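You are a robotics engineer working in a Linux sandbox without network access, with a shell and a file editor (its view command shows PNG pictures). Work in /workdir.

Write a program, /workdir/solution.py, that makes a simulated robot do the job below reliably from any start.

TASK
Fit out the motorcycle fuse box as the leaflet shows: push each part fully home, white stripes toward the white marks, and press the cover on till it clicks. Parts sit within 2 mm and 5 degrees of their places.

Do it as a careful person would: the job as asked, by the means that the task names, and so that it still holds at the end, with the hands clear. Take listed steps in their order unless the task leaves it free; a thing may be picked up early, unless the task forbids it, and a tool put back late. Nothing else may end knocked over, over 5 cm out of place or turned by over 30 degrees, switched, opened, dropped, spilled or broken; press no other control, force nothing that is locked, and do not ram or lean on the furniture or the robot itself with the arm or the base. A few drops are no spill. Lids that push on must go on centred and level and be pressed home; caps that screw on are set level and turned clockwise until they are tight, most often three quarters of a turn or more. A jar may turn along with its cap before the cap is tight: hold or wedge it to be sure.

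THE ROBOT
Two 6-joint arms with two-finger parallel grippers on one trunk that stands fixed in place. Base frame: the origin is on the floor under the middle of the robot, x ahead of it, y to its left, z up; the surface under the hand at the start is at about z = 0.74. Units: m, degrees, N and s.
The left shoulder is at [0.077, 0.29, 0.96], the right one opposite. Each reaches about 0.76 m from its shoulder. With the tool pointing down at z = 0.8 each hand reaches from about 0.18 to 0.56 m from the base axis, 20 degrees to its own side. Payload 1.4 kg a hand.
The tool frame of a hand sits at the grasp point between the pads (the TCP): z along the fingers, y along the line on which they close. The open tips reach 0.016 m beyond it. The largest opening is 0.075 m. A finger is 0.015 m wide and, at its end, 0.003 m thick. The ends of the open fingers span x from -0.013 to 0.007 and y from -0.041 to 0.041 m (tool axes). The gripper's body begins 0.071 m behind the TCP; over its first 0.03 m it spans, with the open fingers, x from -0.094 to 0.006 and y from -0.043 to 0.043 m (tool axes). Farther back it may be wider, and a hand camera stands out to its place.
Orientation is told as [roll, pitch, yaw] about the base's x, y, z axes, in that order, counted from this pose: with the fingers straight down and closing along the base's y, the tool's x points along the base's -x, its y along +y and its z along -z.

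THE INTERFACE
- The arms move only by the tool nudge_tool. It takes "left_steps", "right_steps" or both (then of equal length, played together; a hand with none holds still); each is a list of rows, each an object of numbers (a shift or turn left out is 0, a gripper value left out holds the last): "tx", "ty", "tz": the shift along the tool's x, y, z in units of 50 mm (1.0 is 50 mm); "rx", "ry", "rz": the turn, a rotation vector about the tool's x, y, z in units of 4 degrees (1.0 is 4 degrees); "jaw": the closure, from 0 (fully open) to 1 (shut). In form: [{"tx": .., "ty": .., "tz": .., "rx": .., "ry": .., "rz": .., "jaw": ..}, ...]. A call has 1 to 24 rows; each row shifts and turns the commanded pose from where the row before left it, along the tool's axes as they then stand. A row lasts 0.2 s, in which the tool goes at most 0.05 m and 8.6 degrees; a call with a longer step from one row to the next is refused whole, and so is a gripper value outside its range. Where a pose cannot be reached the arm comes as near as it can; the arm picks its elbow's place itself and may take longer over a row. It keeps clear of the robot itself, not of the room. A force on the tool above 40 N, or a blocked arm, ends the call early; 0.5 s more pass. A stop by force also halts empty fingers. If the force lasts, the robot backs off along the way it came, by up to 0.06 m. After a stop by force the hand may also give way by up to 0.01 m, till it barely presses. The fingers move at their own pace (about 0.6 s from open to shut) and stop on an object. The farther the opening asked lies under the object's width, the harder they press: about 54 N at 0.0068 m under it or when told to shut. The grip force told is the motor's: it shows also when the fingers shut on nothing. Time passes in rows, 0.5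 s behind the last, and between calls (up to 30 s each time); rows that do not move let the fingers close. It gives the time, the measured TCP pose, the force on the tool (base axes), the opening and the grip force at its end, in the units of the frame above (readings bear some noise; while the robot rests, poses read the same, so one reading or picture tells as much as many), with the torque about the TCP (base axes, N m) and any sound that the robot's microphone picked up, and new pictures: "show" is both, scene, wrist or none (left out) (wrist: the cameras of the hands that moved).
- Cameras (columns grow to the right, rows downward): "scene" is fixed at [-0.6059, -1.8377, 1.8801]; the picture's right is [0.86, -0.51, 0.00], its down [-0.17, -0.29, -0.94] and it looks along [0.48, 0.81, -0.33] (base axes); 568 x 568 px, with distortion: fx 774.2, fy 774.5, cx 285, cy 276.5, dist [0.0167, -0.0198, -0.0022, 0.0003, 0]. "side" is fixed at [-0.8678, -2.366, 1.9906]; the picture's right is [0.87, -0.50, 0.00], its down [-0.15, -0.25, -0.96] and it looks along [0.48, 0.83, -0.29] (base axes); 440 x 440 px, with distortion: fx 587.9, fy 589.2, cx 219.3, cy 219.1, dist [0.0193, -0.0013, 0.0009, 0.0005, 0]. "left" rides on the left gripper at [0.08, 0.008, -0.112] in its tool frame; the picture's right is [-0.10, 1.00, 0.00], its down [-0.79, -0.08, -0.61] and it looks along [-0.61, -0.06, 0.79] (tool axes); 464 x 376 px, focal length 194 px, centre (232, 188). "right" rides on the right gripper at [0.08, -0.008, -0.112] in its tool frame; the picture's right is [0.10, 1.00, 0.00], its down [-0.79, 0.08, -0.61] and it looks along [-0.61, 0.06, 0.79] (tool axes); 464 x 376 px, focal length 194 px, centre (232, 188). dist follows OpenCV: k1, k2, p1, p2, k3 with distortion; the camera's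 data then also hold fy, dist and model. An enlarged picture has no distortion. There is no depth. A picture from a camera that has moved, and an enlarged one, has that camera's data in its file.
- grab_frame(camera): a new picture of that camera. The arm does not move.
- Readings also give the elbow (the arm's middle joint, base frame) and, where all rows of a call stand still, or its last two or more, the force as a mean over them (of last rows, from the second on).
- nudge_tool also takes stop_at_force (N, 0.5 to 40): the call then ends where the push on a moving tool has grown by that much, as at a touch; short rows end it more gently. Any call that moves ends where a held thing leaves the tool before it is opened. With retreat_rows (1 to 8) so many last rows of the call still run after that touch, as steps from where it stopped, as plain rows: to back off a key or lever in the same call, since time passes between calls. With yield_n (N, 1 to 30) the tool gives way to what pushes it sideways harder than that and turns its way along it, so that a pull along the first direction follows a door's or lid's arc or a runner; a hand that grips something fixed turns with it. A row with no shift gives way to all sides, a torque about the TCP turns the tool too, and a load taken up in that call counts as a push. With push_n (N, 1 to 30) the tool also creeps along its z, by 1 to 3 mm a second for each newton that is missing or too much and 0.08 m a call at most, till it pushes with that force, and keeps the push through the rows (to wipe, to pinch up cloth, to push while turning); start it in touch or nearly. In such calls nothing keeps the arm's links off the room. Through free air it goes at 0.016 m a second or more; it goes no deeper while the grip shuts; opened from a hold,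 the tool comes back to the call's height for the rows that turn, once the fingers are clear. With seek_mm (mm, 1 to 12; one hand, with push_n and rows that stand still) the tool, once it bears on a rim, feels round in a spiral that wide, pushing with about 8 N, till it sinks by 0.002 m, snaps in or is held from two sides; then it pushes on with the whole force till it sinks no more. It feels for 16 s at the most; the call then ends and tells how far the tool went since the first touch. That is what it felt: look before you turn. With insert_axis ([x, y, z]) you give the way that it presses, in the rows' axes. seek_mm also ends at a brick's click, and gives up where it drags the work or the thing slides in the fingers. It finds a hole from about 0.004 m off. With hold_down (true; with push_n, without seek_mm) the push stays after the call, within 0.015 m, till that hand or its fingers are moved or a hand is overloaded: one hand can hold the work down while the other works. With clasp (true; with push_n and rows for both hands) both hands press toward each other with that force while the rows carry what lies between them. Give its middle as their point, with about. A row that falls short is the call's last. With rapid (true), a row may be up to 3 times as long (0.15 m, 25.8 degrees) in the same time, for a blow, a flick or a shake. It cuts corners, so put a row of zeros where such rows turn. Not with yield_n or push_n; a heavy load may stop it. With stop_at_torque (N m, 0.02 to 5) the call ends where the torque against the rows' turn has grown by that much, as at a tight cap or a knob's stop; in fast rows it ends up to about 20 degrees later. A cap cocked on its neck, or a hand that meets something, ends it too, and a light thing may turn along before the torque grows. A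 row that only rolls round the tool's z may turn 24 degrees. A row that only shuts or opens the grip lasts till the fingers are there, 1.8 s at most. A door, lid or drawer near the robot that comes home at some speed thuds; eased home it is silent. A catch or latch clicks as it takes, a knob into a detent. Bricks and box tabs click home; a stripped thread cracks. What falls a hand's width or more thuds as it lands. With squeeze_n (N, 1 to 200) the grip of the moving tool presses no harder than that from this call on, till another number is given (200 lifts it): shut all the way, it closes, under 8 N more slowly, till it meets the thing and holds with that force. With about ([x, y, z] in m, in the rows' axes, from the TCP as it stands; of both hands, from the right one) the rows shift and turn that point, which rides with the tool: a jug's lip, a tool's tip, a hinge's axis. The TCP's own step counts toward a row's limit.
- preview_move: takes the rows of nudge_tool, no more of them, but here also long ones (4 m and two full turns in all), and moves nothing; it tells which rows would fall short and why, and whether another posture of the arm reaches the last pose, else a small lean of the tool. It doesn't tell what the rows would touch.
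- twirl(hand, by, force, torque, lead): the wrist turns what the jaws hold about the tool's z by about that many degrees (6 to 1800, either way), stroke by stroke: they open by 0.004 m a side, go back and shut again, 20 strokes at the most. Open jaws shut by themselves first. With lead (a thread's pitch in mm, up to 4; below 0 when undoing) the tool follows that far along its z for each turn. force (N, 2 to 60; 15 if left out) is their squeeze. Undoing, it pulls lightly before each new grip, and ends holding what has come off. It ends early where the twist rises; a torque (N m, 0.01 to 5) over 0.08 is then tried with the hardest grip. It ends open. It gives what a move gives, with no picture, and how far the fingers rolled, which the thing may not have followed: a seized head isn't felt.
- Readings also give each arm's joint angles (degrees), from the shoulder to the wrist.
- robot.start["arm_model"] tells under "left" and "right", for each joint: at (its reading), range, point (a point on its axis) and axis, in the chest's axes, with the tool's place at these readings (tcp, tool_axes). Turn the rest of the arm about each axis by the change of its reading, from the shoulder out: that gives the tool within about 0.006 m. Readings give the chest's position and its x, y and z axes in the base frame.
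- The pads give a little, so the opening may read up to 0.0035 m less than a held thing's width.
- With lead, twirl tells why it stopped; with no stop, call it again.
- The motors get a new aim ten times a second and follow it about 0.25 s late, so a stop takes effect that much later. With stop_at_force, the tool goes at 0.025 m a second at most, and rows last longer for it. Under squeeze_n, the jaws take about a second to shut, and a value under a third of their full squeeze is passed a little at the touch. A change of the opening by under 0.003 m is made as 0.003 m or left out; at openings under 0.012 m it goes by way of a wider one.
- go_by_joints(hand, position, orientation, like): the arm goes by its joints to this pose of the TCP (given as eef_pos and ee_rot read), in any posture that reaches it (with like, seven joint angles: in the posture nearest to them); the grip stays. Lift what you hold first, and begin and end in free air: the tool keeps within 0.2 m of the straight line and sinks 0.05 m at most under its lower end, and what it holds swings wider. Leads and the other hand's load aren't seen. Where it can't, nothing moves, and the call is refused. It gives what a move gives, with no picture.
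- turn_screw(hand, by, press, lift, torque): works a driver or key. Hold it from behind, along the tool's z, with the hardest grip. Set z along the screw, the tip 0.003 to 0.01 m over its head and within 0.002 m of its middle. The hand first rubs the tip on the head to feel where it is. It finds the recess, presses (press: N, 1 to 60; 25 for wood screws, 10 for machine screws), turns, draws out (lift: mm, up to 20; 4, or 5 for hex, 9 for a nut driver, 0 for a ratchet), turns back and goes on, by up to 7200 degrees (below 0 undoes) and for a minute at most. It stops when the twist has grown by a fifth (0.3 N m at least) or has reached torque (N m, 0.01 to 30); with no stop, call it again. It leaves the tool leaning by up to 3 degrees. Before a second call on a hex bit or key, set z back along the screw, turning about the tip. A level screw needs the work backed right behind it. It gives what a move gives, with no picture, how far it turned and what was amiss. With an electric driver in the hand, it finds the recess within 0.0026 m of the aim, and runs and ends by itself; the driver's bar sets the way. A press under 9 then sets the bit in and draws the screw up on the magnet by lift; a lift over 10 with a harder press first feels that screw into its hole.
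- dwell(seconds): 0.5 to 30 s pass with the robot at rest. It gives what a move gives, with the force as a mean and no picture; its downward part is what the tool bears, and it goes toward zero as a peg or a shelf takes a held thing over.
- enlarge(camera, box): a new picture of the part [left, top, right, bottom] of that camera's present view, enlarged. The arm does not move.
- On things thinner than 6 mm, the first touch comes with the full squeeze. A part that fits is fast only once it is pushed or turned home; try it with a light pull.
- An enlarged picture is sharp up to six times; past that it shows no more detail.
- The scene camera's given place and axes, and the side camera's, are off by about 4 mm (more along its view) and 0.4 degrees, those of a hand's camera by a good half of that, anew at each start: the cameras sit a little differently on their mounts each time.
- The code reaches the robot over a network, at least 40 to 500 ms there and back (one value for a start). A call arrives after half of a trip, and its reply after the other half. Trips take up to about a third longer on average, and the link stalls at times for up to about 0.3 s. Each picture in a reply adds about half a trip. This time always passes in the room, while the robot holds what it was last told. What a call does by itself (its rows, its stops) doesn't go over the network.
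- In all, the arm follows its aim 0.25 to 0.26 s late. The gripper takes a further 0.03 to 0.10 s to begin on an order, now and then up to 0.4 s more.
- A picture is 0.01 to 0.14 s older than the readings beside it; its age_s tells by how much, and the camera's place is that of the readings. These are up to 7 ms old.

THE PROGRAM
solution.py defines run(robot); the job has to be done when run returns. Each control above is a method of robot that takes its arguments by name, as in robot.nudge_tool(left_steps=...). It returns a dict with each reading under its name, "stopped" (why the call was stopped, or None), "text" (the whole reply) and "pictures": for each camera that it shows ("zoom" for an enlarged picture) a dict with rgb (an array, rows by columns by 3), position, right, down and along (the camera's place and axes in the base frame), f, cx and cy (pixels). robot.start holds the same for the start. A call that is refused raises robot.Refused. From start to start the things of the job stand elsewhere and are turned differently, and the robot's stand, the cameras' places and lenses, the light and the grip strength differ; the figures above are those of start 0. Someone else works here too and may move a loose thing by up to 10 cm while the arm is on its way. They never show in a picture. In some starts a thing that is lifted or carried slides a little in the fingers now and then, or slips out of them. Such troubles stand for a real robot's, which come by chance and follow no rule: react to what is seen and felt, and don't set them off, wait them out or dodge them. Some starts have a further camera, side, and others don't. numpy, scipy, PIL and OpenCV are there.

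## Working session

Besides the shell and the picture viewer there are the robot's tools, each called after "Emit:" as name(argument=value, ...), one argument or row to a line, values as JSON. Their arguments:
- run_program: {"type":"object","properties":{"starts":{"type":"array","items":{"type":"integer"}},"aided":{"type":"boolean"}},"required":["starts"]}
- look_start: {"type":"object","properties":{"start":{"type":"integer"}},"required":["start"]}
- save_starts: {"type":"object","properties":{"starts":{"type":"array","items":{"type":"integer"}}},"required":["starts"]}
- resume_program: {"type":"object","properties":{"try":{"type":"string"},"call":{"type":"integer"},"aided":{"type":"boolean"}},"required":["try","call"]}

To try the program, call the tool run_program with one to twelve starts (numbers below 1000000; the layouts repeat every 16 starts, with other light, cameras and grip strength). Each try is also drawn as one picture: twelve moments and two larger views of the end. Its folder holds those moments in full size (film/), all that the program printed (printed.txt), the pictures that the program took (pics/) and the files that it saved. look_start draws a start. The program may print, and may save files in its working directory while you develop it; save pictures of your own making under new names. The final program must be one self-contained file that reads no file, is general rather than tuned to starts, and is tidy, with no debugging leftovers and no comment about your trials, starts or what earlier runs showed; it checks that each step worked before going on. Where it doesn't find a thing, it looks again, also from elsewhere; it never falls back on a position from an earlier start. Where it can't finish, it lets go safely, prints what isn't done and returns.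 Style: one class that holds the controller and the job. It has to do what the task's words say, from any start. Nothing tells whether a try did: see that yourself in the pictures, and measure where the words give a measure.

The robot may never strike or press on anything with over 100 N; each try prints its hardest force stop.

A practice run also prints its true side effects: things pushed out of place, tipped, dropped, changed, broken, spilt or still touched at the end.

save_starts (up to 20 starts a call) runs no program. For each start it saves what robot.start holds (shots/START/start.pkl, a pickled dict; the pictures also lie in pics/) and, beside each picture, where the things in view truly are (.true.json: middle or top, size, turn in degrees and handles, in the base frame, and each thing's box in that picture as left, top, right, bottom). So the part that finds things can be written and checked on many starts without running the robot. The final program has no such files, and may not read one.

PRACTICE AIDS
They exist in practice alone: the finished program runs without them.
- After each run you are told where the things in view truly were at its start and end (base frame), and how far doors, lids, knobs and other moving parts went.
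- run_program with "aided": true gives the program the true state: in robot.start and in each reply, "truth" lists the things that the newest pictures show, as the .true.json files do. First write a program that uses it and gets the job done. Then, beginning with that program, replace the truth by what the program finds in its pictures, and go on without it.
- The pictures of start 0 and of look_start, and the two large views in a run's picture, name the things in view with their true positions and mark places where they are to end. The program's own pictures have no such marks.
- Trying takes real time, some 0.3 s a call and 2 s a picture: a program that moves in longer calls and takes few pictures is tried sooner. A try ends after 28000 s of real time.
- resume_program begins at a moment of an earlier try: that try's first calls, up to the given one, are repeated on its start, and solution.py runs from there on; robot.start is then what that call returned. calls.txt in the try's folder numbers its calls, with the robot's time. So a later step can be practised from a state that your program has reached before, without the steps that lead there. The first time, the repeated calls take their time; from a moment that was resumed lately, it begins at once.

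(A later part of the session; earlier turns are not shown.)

Emit:
run_program(
  starts=[14,1,6,7],
  aided=true,
)

```text
start 14: the program ran to its end; ended at 309 s after 144 calls; force stops 0; side effects: none; picture: runs/009_start14/film.png
truly, at the start (base frame, m): red blade fuse middle [0.66, 0.265, 0.742], turned 164.0 degrees; green blade fuse middle [0.447, 0.199, 0.742], turned -169.0 degrees; blue blade fuse middle [0.593, 0.183, 0.742], turned -72.0 degrees; orange blade fuse middle [0.366, 0.114, 0.742], turned 54.0 degrees; yellow blade fuse middle [0.4, 0.194, 0.742], turned 100.0 degrees; purple blade fuse middle [0.546, 0.184, 0.742], turned -149.0 degrees; black relay middle [0.67, -0.011, 0.754], turned -73.0 degrees; black relay middle [0.391, 0.005, 0.754], turned -10.0 degrees; black relay middle [0.66, -0.163, 0.754], turned 28.0 degrees; flasher can middle [0.327, 0.26, 0.755], turned 26.0 degrees; ignition module middle [0.451, -0.399, 0.752], turned 67.0 degrees; brown diode middle [0.404, 0.053, 0.746], turned -124.0 degrees; clear fuse cover middle [0.353, -0.228, 0.752], turned 81.0 degrees; fuse holder middle [0.535, 0.31, 0.748], turned -90.0 degrees; relay holder middle [0.545, -0.25, 0.748], turned -90.0 degrees
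truly, at the end (base frame, m): red blade fuse middle [0.66, 0.265, 0.742], turned 164.0 degrees; green blade fuse middle [0.447, 0.199, 0.742], turned -169.0 degrees; blue blade fuse middle [0.593, 0.183, 0.742], turned -72.0 degrees; orange blade fuse middle [0.366, 0.114, 0.742], turned 54.0 degrees; yellow blade fuse middle [0.4, 0.194, 0.742], turned 100.0 degrees; purple blade fuse middle [0.546, 0.184, 0.742], turned -149.0 degrees; black relay middle [0.67, -0.011, 0.754], turned -73.0 degrees; black relay middle [0.391, 0.005, 0.754], turned -10.0 degrees; black relay middle [0.66, -0.163, 0.754], turned 28.0 degrees; flasher can middle [0.327, 0.26, 0.755], turned 26.0 degrees; ignition module middle [0.451, -0.399, 0.752], turned 67.0 degrees; brown diode middle [0.404, 0.053, 0.746], turned -124.0 degrees; clear fuse cover middle [0.353, -0.228, 0.752], turned 81.0 degrees; fuse holder middle [0.535, 0.31, 0.748], turned -90.0 degrees; relay holder middle [0.545, -0.25, 0.748], turned -90.0 degrees

start 1: the program ran to its end; ended at 340 s after 144 calls; force stops 0; side effects: none; picture: runs/009_start1/film.png
truly, at the start (base frame, m): red blade fuse middle [0.494, 0.194, 0.742], turned -45.0 degrees; green blade fuse middle [0.436, 0.206, 0.742], turned 146.0 degrees; blue blade fuse middle [0.435, 0.034, 0.742], turned -157.0 degrees; orange blade fuse middle [0.393, 0.008, 0.742], turned -108.0 degrees; yellow blade fuse middle [0.326, 0.086, 0.742], turned -91.0 degrees; purple blade fuse middle [0.588, 0.494, 0.742], turned -82.0 degrees; black relay middle [0.686, -0.206, 0.754], turned 66.0 degrees; black relay middle [0.689, 0.013, 0.754], turned -58.0 degrees; black relay middle [0.376, -0.327, 0.754], turned -136.0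 degrees; flasher can middle [0.32, 0.161, 0.755], turned -173.0 degrees; ignition module middle [0.59, -0.25, 0.772], turned -90.0 degrees; brown diode middle [0.38, 0.358, 0.746], turned -161.0 degrees; clear fuse cover middle [0.356, -0.097, 0.752], turned -126.0 degrees; relay holder middle [0.545, -0.25, 0.748], turned -90.0 degrees; fuse holder middle [0.535, 0.31, 0.748], turned -90.0 degrees
truly, at the end (base frame, m): red blade fuse middle [0.494, 0.194, 0.742], turned -45.0 degrees; green blade fuse middle [0.436, 0.206, 0.742], turned 146.0 degrees; blue blade fuse middle [0.435, 0.034, 0.742], turned -157.0 degrees; orange blade fuse middle [0.393, 0.008, 0.742], turned -108.0 degrees; yellow blade fuse middle [0.326, 0.086, 0.742], turned -91.0 degrees; purple blade fuse middle [0.588, 0.494, 0.742], turned -82.0 degrees; black relay middle [0.686, -0.206, 0.754], turned 66.0 degrees; black relay middle [0.689, 0.013, 0.754], turned -58.0 degrees; black relay middle [0.376, -0.327, 0.754], turned -136.0 degrees; flasher can middle [0.32, 0.161, 0.755], turned -173.0 degrees; ignition module middle [0.59, -0.25, 0.772], turned -90.0 degrees; brown diode middle [0.38, 0.358, 0.746], turned -161.0 degrees; clear fuse cover middle [0.356, -0.097, 0.752], turned -126.0 degrees; fuse holder middle [0.535, 0.31, 0.748], turned -90.0 degrees; relay holder middle [0.545, -0.25, 0.748], turned -90.0 degrees

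start 6: the program ran to its end; ended at 349 s after 141 calls; force stops 0; side effects: none; picture: runs/009_start6/film.png
truly, at the start (base frame, m): red blade fuse middle [0.368, 0.273, 0.742], turned 74.0 degrees; green blade fuse middle [0.418, 0.151, 0.742], turned -67.0 degrees; blue blade fuse middle [0.417, 0.037, 0.742], turned 89.0 degrees; orange blade fuse middle [0.656, 0.168, 0.742], turned 66.0 degrees; yellow blade fuse middle [0.487, 0.314, 0.742], turned 163.0 degrees; purple blade fuse middle [0.641, 0.1, 0.742], turned 51.0 degrees; black relay middle [0.372, -0.279, 0.754], turned -149.0 degrees; black relay middle [0.727, -0.274, 0.754], turned -38.0 degrees; black relay middle [0.493, -0.234, 0.754], turned -65.0 degrees; flasher can middle [0.695, 0.07, 0.755], turned 86.0 degrees; ignition module middle [0.541, -0.215, 0.754], turned 112.0 degrees; brown diode middle [0.527, 0.098, 0.746], turned -169.0 degrees; clear fuse cover middle [0.322, -0.076, 0.752], turned 43.0 degrees; fuse holder middle [0.535, 0.21, 0.748], turned -90.0 degrees; relay holder middle [0.545, -0.35, 0.748], turned -90.0 degrees
truly, at the end (base frame, m): red blade fuse middle [0.368, 0.273, 0.742], turned 74.0 degrees; green blade fuse middle [0.418, 0.151, 0.742], turned -67.0 degrees; blue blade fuse middle [0.417, 0.037, 0.742], turned 89.0 degrees; orange blade fuse middle [0.656, 0.168, 0.742], turned 66.0 degrees; yellow blade fuse middle [0.487, 0.314, 0.742], turned 163.0 degrees; purple blade fuse middle [0.641, 0.1, 0.742], turned 51.0 degrees; black relay middle [0.372, -0.279, 0.754], turned -149.0 degrees; black relay middle [0.727, -0.274, 0.754], turned -38.0 degrees; black relay middle [0.493, -0.234, 0.754], turned -65.0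 degrees; flasher can middle [0.695, 0.07, 0.755], turned 86.0 degrees; ignition module middle [0.541, -0.215, 0.754], turned 112.0 degrees; brown diode middle [0.527, 0.098, 0.746], turned -169.0 degrees; clear fuse cover middle [0.322, -0.076, 0.752], turned 43.0 degrees; fuse holder middle [0.535, 0.21, 0.748], turned -90.0 degrees; relay holder middle [0.545, -0.35, 0.748], turned -90.0 degrees

start 7: the program ran to its end; ended at 307 s after 141 calls; force stops 0; side effects: none; picture: runs/009_start7/film.png
truly, at the start (base frame, m): red blade fuse middle [0.551, 0.096, 0.742], turned -38.0 degrees; green blade fuse middle [0.623, 0.107, 0.742], turned -33.0 degrees; blue blade fuse middle [0.485, 0.319, 0.742], turned -52.0 degrees; orange blade fuse middle [0.36, 0.194, 0.742], turned 46.0 degrees; yellow blade fuse middle [0.518, 0.133, 0.742], turned 118.0 degrees; purple blade fuse middle [0.691, 0.062, 0.742], turned 97.0 degrees; black relay middle [0.329, -0.209, 0.754], turned 33.0 degrees; black relay middle [0.682, -0.103, 0.754], turned 122.0 degrees; black relay middle [0.69, -0.3, 0.754], turned -45.0 degrees; flasher can middle [0.302, 0.261, 0.755], turned -141.0 degrees; ignition module middle [0.38, -0.353, 0.752], turned -168.0 degrees; brown diode middle [0.484, 0.078, 0.746], turned 55.0 degrees; clear fuse cover middle [0.382, -0.046, 0.752], turned 108.0 degrees; fuse holder middle [0.535, 0.21, 0.748], turned -90.0 degrees; relay holder middle [0.545, -0.35, 0.748], turned -90.0 degrees
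truly, at the end (base frame, m): red blade fuse middle [0.551, 0.096, 0.742], turned -38.0 degrees; green blade fuse middle [0.623, 0.107, 0.742], turned -33.0 degrees; blue blade fuse middle [0.485, 0.319, 0.742], turned -52.0 degrees; orange blade fuse middle [0.36, 0.194, 0.742], turned 46.0 degrees; yellow blade fuse middle [0.518, 0.133, 0.742], turned 118.0 degrees; purple blade fuse middle [0.691, 0.062, 0.742], turned 97.0 degrees; black relay middle [0.329, -0.209, 0.754], turned 33.0 degrees; black relay middle [0.682, -0.103, 0.754], turned 122.0 degrees; black relay middle [0.69, -0.3, 0.754], turned -45.0 degrees; flasher can middle [0.302, 0.261, 0.755], turned -141.0 degrees; ignition module middle [0.38, -0.353, 0.752], turned -168.0 degrees; brown diode middle [0.484, 0.078, 0.746], turned 55.0 degrees; clear fuse cover middle [0.382, -0.046, 0.752], turned 108.0 degrees; fuse holder middle [0.535, 0.21, 0.748], turned -90.0 degrees; relay holder middle [0.545, -0.35, 0.748], turned -90.0 degrees
```

```bash
cd /workdir && ls && ls dev src runs && cat src/a_math.py
```

```text
__pycache__
dev
mk
pics
runs
shots
solution.py
src
start0
dev:
ba.py
base.py
boxm.py
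e1.py
e2.py
e3.py
e4.py
e5.py
kin.py
mo.py
mont.py
out
t1.py
t2.py
u.py

runs:
002_start1
003_start14
004_start14
005_start14
006_start13
007_start11
007_start4
008_start16
008_start17
008_start18
008_start19
008_start21
008_start22
008_start23
008_start24
008_start25
008_start26
008_start28
008_start29
009_start1
009_start14
009_start6
009_start7

src:
a_math.py
c_shape.py
e_edge.py
import itertools
from types import SimpleNamespace as Record

import cv2
import numpy as np
from scipy.spatial import ConvexHull
from scipy.spatial.transform import Rotation

MM = 0.001
DEG = np.pi / 180
EX, EY, EZ = np.eye(3)


# ---------------------------------------------------------------- poses

def turn(vector):
    """Rotation matrix of a rotation vector."""
    return cv2.Rodrigues(np.asarray(vector, float))[0]


def turn_of(matrix):
    """Rotation vector of a rotation matrix or pose."""
    return Rotation.from_matrix(matrix[:3, :3]).as_rotvec()


def pose(rotation=None, position=None):
    out = np.eye(4)
    if rotation is not None:
        out[:3, :3] = rotation
    if position is not None:
        out[:3, 3] = position
    return out


def inverse(m):
    return pose(m[:3, :3].T, -m[:3, :3].T @ m[:3, 3])


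def apply(m, points):
    return np.asarray(points) @ m[:3, :3].T + m[:3, 3]


def shifted(m, shift):
    return pose(m[:3, :3], m[:3, 3] + shift)


def nudged(m, twist):
    """The pose shifted by twist[:3] and turned about its own origin by twist[3:]."""
    return pose(turn(twist[3:]) @ m[:3, :3], m[:3, 3] + twist[:3])


def twist_to(a, b):
    """The twist with which nudged(a, twist) is b."""
    return np.r_[b[:3, 3] - a[:3, 3], turn_of(b[:3, :3] @ a[:3, :3].T)]


def apart(a, b):
    """Distance and angle between two poses."""
    twist = twist_to(a, b)
    return np.linalg.norm(twist[:3]), np.linalg.norm(twist[3:])


def unit(vector):
    vector = np.asarray(vector, float)
    return vector / (np.linalg.norm(vector, axis=-1, keepdims=True) + 1e-12)


def frame(y_axis, z_axis):
    """Rotation matrix with these y and z axes."""
    z_axis = unit(z_axis)
    x_axis = unit(np.cross(y_axis, z_axis))
    return np.array([x_axis, np.cross(z_axis, x_axis), z_axis]).T
```

```bash
cd /workdir && cat src/c_shape.py src/e_edge.py
```

```text
# ---------------------------------------------------------------- shapes, made of convex pieces

def piece(points, paint=None):
    """A convex solid, or a flat patch, from its corners in mm. Only painted pieces are looked for."""
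    points = np.unique(np.round(np.array(points, float), 6), axis=0) * MM
    planes = None
    if np.ptp(points, axis=0).min() > 1e-6:
        planes = np.unique(np.round(ConvexHull(points).equations, 7), axis=0)
    return Record(points=points, planes=planes, paint=paint)


def block(xs, ys, zs, paint=None, bevel=0.0):
    """A block between these bounds in mm, with bevelled edges."""
    points = []
    for ends in itertools.product((0, 1), repeat=3):
        corner = np.array([bounds[end] for bounds, end in zip((xs, ys, zs), ends)], float)
        inward = bevel * (1 - 2 * np.array(ends))
        points += [corner + inward * (1 - axis) for axis in np.eye(3)]
    return piece(points, paint)


def around(middle, size):
    return middle - size / 2, middle + size / 2


def drum(rings, paint=None, middle=(0, 0), sides=40):
    """A solid of revolution about z from its (radius, height) rings in mm."""
    angles = np.arange(sides) * 2 * np.pi / sides
    return piece([(middle[0] + r * np.cos(a), middle[1] + r * np.sin(a), z)
                  for r, z in rings for a in angles], paint)


def shape(pieces):
    solids = [p for p in pieces if p.planes is not None]
    return Record(pieces=pieces, solids=solids, planes=np.vstack([p.planes for p in solids]),
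                  firsts=np.cumsum([0] + [len(p.planes) for p in solids[:-1]]),
                  points=np.vstack([p.points for p in pieces]))


def ray_spans(body, eye, points):
    """Where rays from the eye (0) through the points (1) enter and leave each solid of a shape."""
    start = body.planes[:, :3] @ eye + body.planes[:, 3]
    slope = (points - eye) @ body.planes[:, :3].T
    slope[np.abs(slope) < 1e-12] = 1e-12
    meet = -start / slope
    enter = np.maximum.reduceat(np.where(slope < 0, meet, -9.0), body.firsts, axis=1)
    leave = np.minimum.reduceat(np.where(slope > 0, meet, 9.0), body.firsts, axis=1)
    return enter, leave


def hidden_by(things, eye, points):
    """Which points are hidden from the eye by any of the (shape, pose) pairs."""
    hidden = np.zeros(len(points), bool)
    for body, place in things:
        back = inverse(place)
        enter, leave = ray_spans(body, apply(back, eye), apply(back, points))
        hidden |= ((enter < leave) & (enter < 0.998) & (leave > 0)).any(axis=1)
    return hidden


# ---------------------------------------------------------------- fitting shapes to pictures

def project(view, points):
    """Pixel places (array indices) and depths of points given in the frame of view.camera."""
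    local = (points - view.camera[:3, 3]) @ view.camera[:3, :3]
    depth = np.maximum(local[..., 2], 1e-3)
    return local[..., :2] / depth[..., None] * view.f + view.centre - 0.5, local[..., 2]


def sight(view, pixels):
    """Directions of the rays through pixels."""
    flat = (np.asarray(pixels, float) + 0.5 - view.centre) / view.f
    return unit(np.concatenate([flat, np.ones_like(flat[..., :1])], -1) @ view.camera[:3, :3].T)


def inside(view, pixels, margin=2):
    height, width = view.rgb.shape[:2]
    return ((pixels >= margin) & (pixels <= np.array([width, height]) - 1 - margin)).all(axis=-1)


def sample(image, pixels):
    pixels = pixels.astype(np.float32)
    return cv2.remap(image, pixels[..., 0], pixels[..., 1], cv2.INTER_LINEAR, borderMode=cv2.BORDER_REPLICATE)


def outline(body, place, view, spacing):
    """Points along the visible outlines of a shape's painted pieces, with their outward normals."""
    eye = apply(inverse(place), view.camera[:3, 3])
    all_pixels, all_depths = project(view, apply(place, body.points))
    starts, ends, owners, first = [], [], [], 0
    for index, part in enumerate(body.pieces):
        own = slice(first, first + len(part.points))
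        first = own.stop
        if part.paint and all_depths[own].min() > 0.015:
            hull = own.start + cv2.convexHull(all_pixels[own].astype(np.float32), returnPoints=False)[:, 0]
            starts.append(hull)
            ends.append(np.r_[hull[1:], hull[0]])
            owners.append(np.full(len(hull), index))
    if not starts:
        return None
    starts, ends, owners = map(np.concatenate, (starts, ends, owners))
    along = all_pixels[ends] - all_pixels[starts]
    lengths = np.linalg.norm(along, axis=1)
    counts = np.minimum(np.ceil((lengths - 1.5) / spacing), 80).clip(0).astype(int)
    side = np.repeat(np.arange(len(counts)), counts)
    share = ((np.arange(len(side)) - np.repeat(np.cumsum(counts) - counts, counts) + 0.5) / counts[side])[:, None]
    local = body.points[starts[side]] * (1 - share) + body.points[ends[side]] * share
    normals = unit(along[side][:, ::-1] * [1, -1])
    owners, weights = owners[side], np.minimum(lengths[side] / counts[side] / spacing, 1.0)
    pixels, depths = project(view, apply(place, local))
    keep = inside(view, pixels)
    if not keep.any():
        return None
    local, normals, owners, weights, pixels, depths = (
        a[keep] for a in (local, normals, owners, weights, pixels, depths))
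    paints = np.array([p.paint or "" for p in body.pieces])[owners]
    # An outline shows only where the ray just outside it is free and meets no like-painted piece behind.
    outside = view.camera[:3, 3] + sight(view, pixels + normals) * np.linalg.norm(
        apply(place, local) - view.camera[:3, 3], axis=1)[:, None]
    enter, leave = ray_spans(body, eye, apply(inverse(place), outside))
    alike = paints[:, None] == np.array([p.paint or "" for p in body.solids])
    flat = np.array([p.planes is None for p in body.pieces])[owners]
    blocked = (enter < leave) & (leave > 0) & np.where(flat[:, None], leave < 0.999, alike | (leave < 1.001))
    keep = ~blocked.any(axis=1)
    for side_step in (-3, 3):
        beside = view.camera[:3, 3] + sight(view, pixels + side_step * normals) * np.linalg.norm(
            outside - view.camera[:3, 3], axis=1)[:, None]
        keep &= ~hidden_by(view.blockers, view.camera[:3, 3], beside)
    if not keep.any():
        return None
    return Record(local=local[keep], pixels=pixels[keep], normals=normals[keep], weights=weights[keep],
                  paints=paints[keep], owners=owners[keep])


def edge_strength(paints, step, level):
    """How well colour steps (inside minus outside) suit the outlines of pieces with these paints."""
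    strength = np.zeros(step.shape[:-1], np.float32)
    for paint in set(paints):
        own = paints == paint
        contrast = CONTRAST.get(paint)
        if contrast is None:
            grey = step[own].mean(axis=-1)
            strength[own] = np.sqrt(grey ** 2 + 3 * ((step[own] - grey[..., None]) ** 2).sum(axis=-1))
        else:
            strength[own] = step[own] @ contrast
    return strength / (level + 25)


def find_edges(view, line, reach):
    """For each outline point, the offset in pixels to the best edge along its normal, and its strength."""
    offsets = np.arange(-reach - 2, reach + 3)
    tangents = line.normals[:, ::-1] * [1, -1]
    track = line.pixels[:, None] + offsets[:, None] * line.normals[:, None]
    colours = sum(sample(view.rgb, track + t * tangents[:, None]) for t in (-1.2, 0, 1.2)) / 3
    step = colours[:, :-2] - colours[:, 2:]
    strength = edge_strength(line.paints, step, colours.mean(axis=(1, 2))[:, None])
    middle = strength[:, 1:-1]
    peak = (middle >= strength[:, :-2]) & (middle > strength[:, 2:]) & (middle > 0)
    merit = np.where(peak, np.sqrt(middle.clip(0, 0.3)) * np.exp(-0.5 * (offsets[2:-2] / (0.8 * reach)) ** 2), 0)
    rows, best = np.arange(len(merit)), merit.argmax(axis=1)
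    left, top, right = (strength[rows, best + k] for k in range(3))
    fine = 0.5 * (left - right) / np.minimum(left - 2 * top + right, -1e-6)
    return offsets[2:-2][best] + fine.clip(-0.5, 0.5), np.where(merit[rows, best] > 0, top, 0)


def pixel_slopes(view, line, place):
    """How far each outline point moves along its normal, in pixels, for a twist of the shape."""
    points = apply(place, line.local)
    local = (points - view.camera[:3, 3]) @ view.camera[:3, :3]
    push = np.c_[line.normals, -(line.normals * local[:, :2]).sum(axis=1) / local[:, 2]] * view.f / local[:, 2:]
    push = push @ view.camera[:3, :3].T
    return np.c_[push, np.cross(points - place[:3, 3], push)]


def belief(shift, tilt, axes=None):
    """Information matrix of a pose known to within these spreads (mm, degrees) along the given axes."""
    spreads = np.r_[np.ones(3) * shift * MM, np.ones(3) * tilt * DEG]
    axes = np.kron(np.eye(2), np.eye(3) if axes is None else axes[:3, :3])
    return axes @ np.diag(spreads ** -2.0) @ axes.T


def fit_edges(body, place, views, prior, expected=None, reaches=(6, 4, 3, 2), spacing=5):
    """Refines a pose so that the shape's outlines lie on edges. Gives the pose, its information and support."""
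    expected = place if expected is None else expected
    result = Record(pose=place, info=prior, support=0.0, count=0.0, by_paint={})
    for reach in reaches:
        slopes, offsets, strengths, weights, paints = [], [], [], [], []
        for view in views:
            line = outline(body, place, view, spacing)
            if line is not None:
                offset, strength = find_edges(view, line, reach)
                slopes.append(pixel_slopes(view, line, place))
                offsets.append(offset)
                strengths.append(strength)
                weights.append(line.weights)
                paints.append(line.paints)
        if not slopes:
            return result
        slopes, offsets, strengths, weights, paints = map(
            np.concatenate, (slopes, offsets, strengths, weights, paints))
        clear = (strengths.clip(0, 0.12) / 0.12) ** 2
        pull, twist = twist_to(place, expected), np.zeros(6)
        for scale in np.geomspace(0.7 * reach, max(0.6, 0.25 * reach), 5):
            trust = weights * clear / (1 + ((offsets - slopes @ twist) / scale) ** 2) ** 2
            info = prior + (slopes.T * trust) @ slopes
            twist = np.linalg.solve(info, slopes.T @ (trust * offsets) + prior @ pull)
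        place = nudged(place, twist)
        hits = weights * np.sqrt(clear) * np.exp(-0.5 * (offsets - slopes @ twist) ** 2)
        result = Record(pose=place, info=info, support=hits.sum() / weights.sum(), count=weights.sum(),
                        by_paint={p: (hits[paints == p].sum(), weights[paints == p].sum()) for p in set(paints)})
    return result


def edge_maps(view, paint, shrink):
    """Strength of this paint's outline at each pixel of the shrunk picture, for eight outward directions."""
    if (paint, shrink) not in view.cache:
        small = cv2.resize(view.rgb, None, fx=1 / shrink, fy=1 / shrink, interpolation=cv2.INTER_AREA)
        small = cv2.GaussianBlur(small, (0, 0), 0.6)
        level = cv2.blur(small.mean(axis=2), (7, 7))
        dx, dy = (cv2.Sobel(small, -1, a, 1 - a, scale=0.25) for a in (1, 0))
        maps = np.array([edge_strength(np.array([paint]), -(np.cos(a) * dx + np.sin(a) * dy)[None], level)[0]
                         for a in np.arange(12) * np.pi / 6])
        across = np.abs(np.roll(maps, 3, axis=0))
        maps = ((maps - 0.6 * across).clip(0, 0.2) / 0.2).astype(np.float32)
        view.cache[paint, shrink] = np.array([cv2.GaussianBlur(m, (0, 0), 0.8) for m in maps])
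    return view.cache[paint, shrink]


def slide_search(body, place, view, radius, shrink):
    """Slides a shape across the line of sight by up to radius pixels. Gives the best score and pose."""
    line = outline(body, place, view, 2.5 * shrink)
    if line is None:
        return 0.0, place
    span = int(np.ceil(radius / shrink))
    cells = np.round((line.pixels + 0.5) / shrink - 0.5).astype(int)
    ways = np.round(np.arctan2(line.normals[:, 1], line.normals[:, 0]) * 6 / np.pi).astype(int) % 12
    total = np.zeros((2 * span + 1, 2 * span + 1), np.float32)
    for paint in set(line.paints):
        if (paint, shrink, span) not in view.cache:
            view.cache[paint, shrink, span] = np.pad(edge_maps(view, paint, shrink),
                                                     ((0, 0), (span, span + 1), (span, span + 1)))
        maps = view.cache[paint, shrink, span]
        for i in np.flatnonzero(line.paints == paint):
            u, v = cells[i]
            total += line.weights[i] * maps[ways[i], v:v + 2 * span + 1, u:u + 2 * span + 1]
    steps = np.arange(-span, span + 1)
    total *= 1 - 0.1 * (steps[:, None] ** 2 + steps ** 2) / span ** 2
    v, u = np.unravel_index(total.argmax(), total.shape)
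    pivot = apply(place, line.local).mean(axis=0)
    pixel = project(view, pivot)[0]
    before, after = sight(view, pixel), sight(view, pixel + shrink * np.array([u - span, v - span]))
    shift = (after - before) * np.linalg.norm(pivot - view.camera[:3, 3])
    return total[v, u] / (line.weights.sum() + 5), shifted(place, shift)
```

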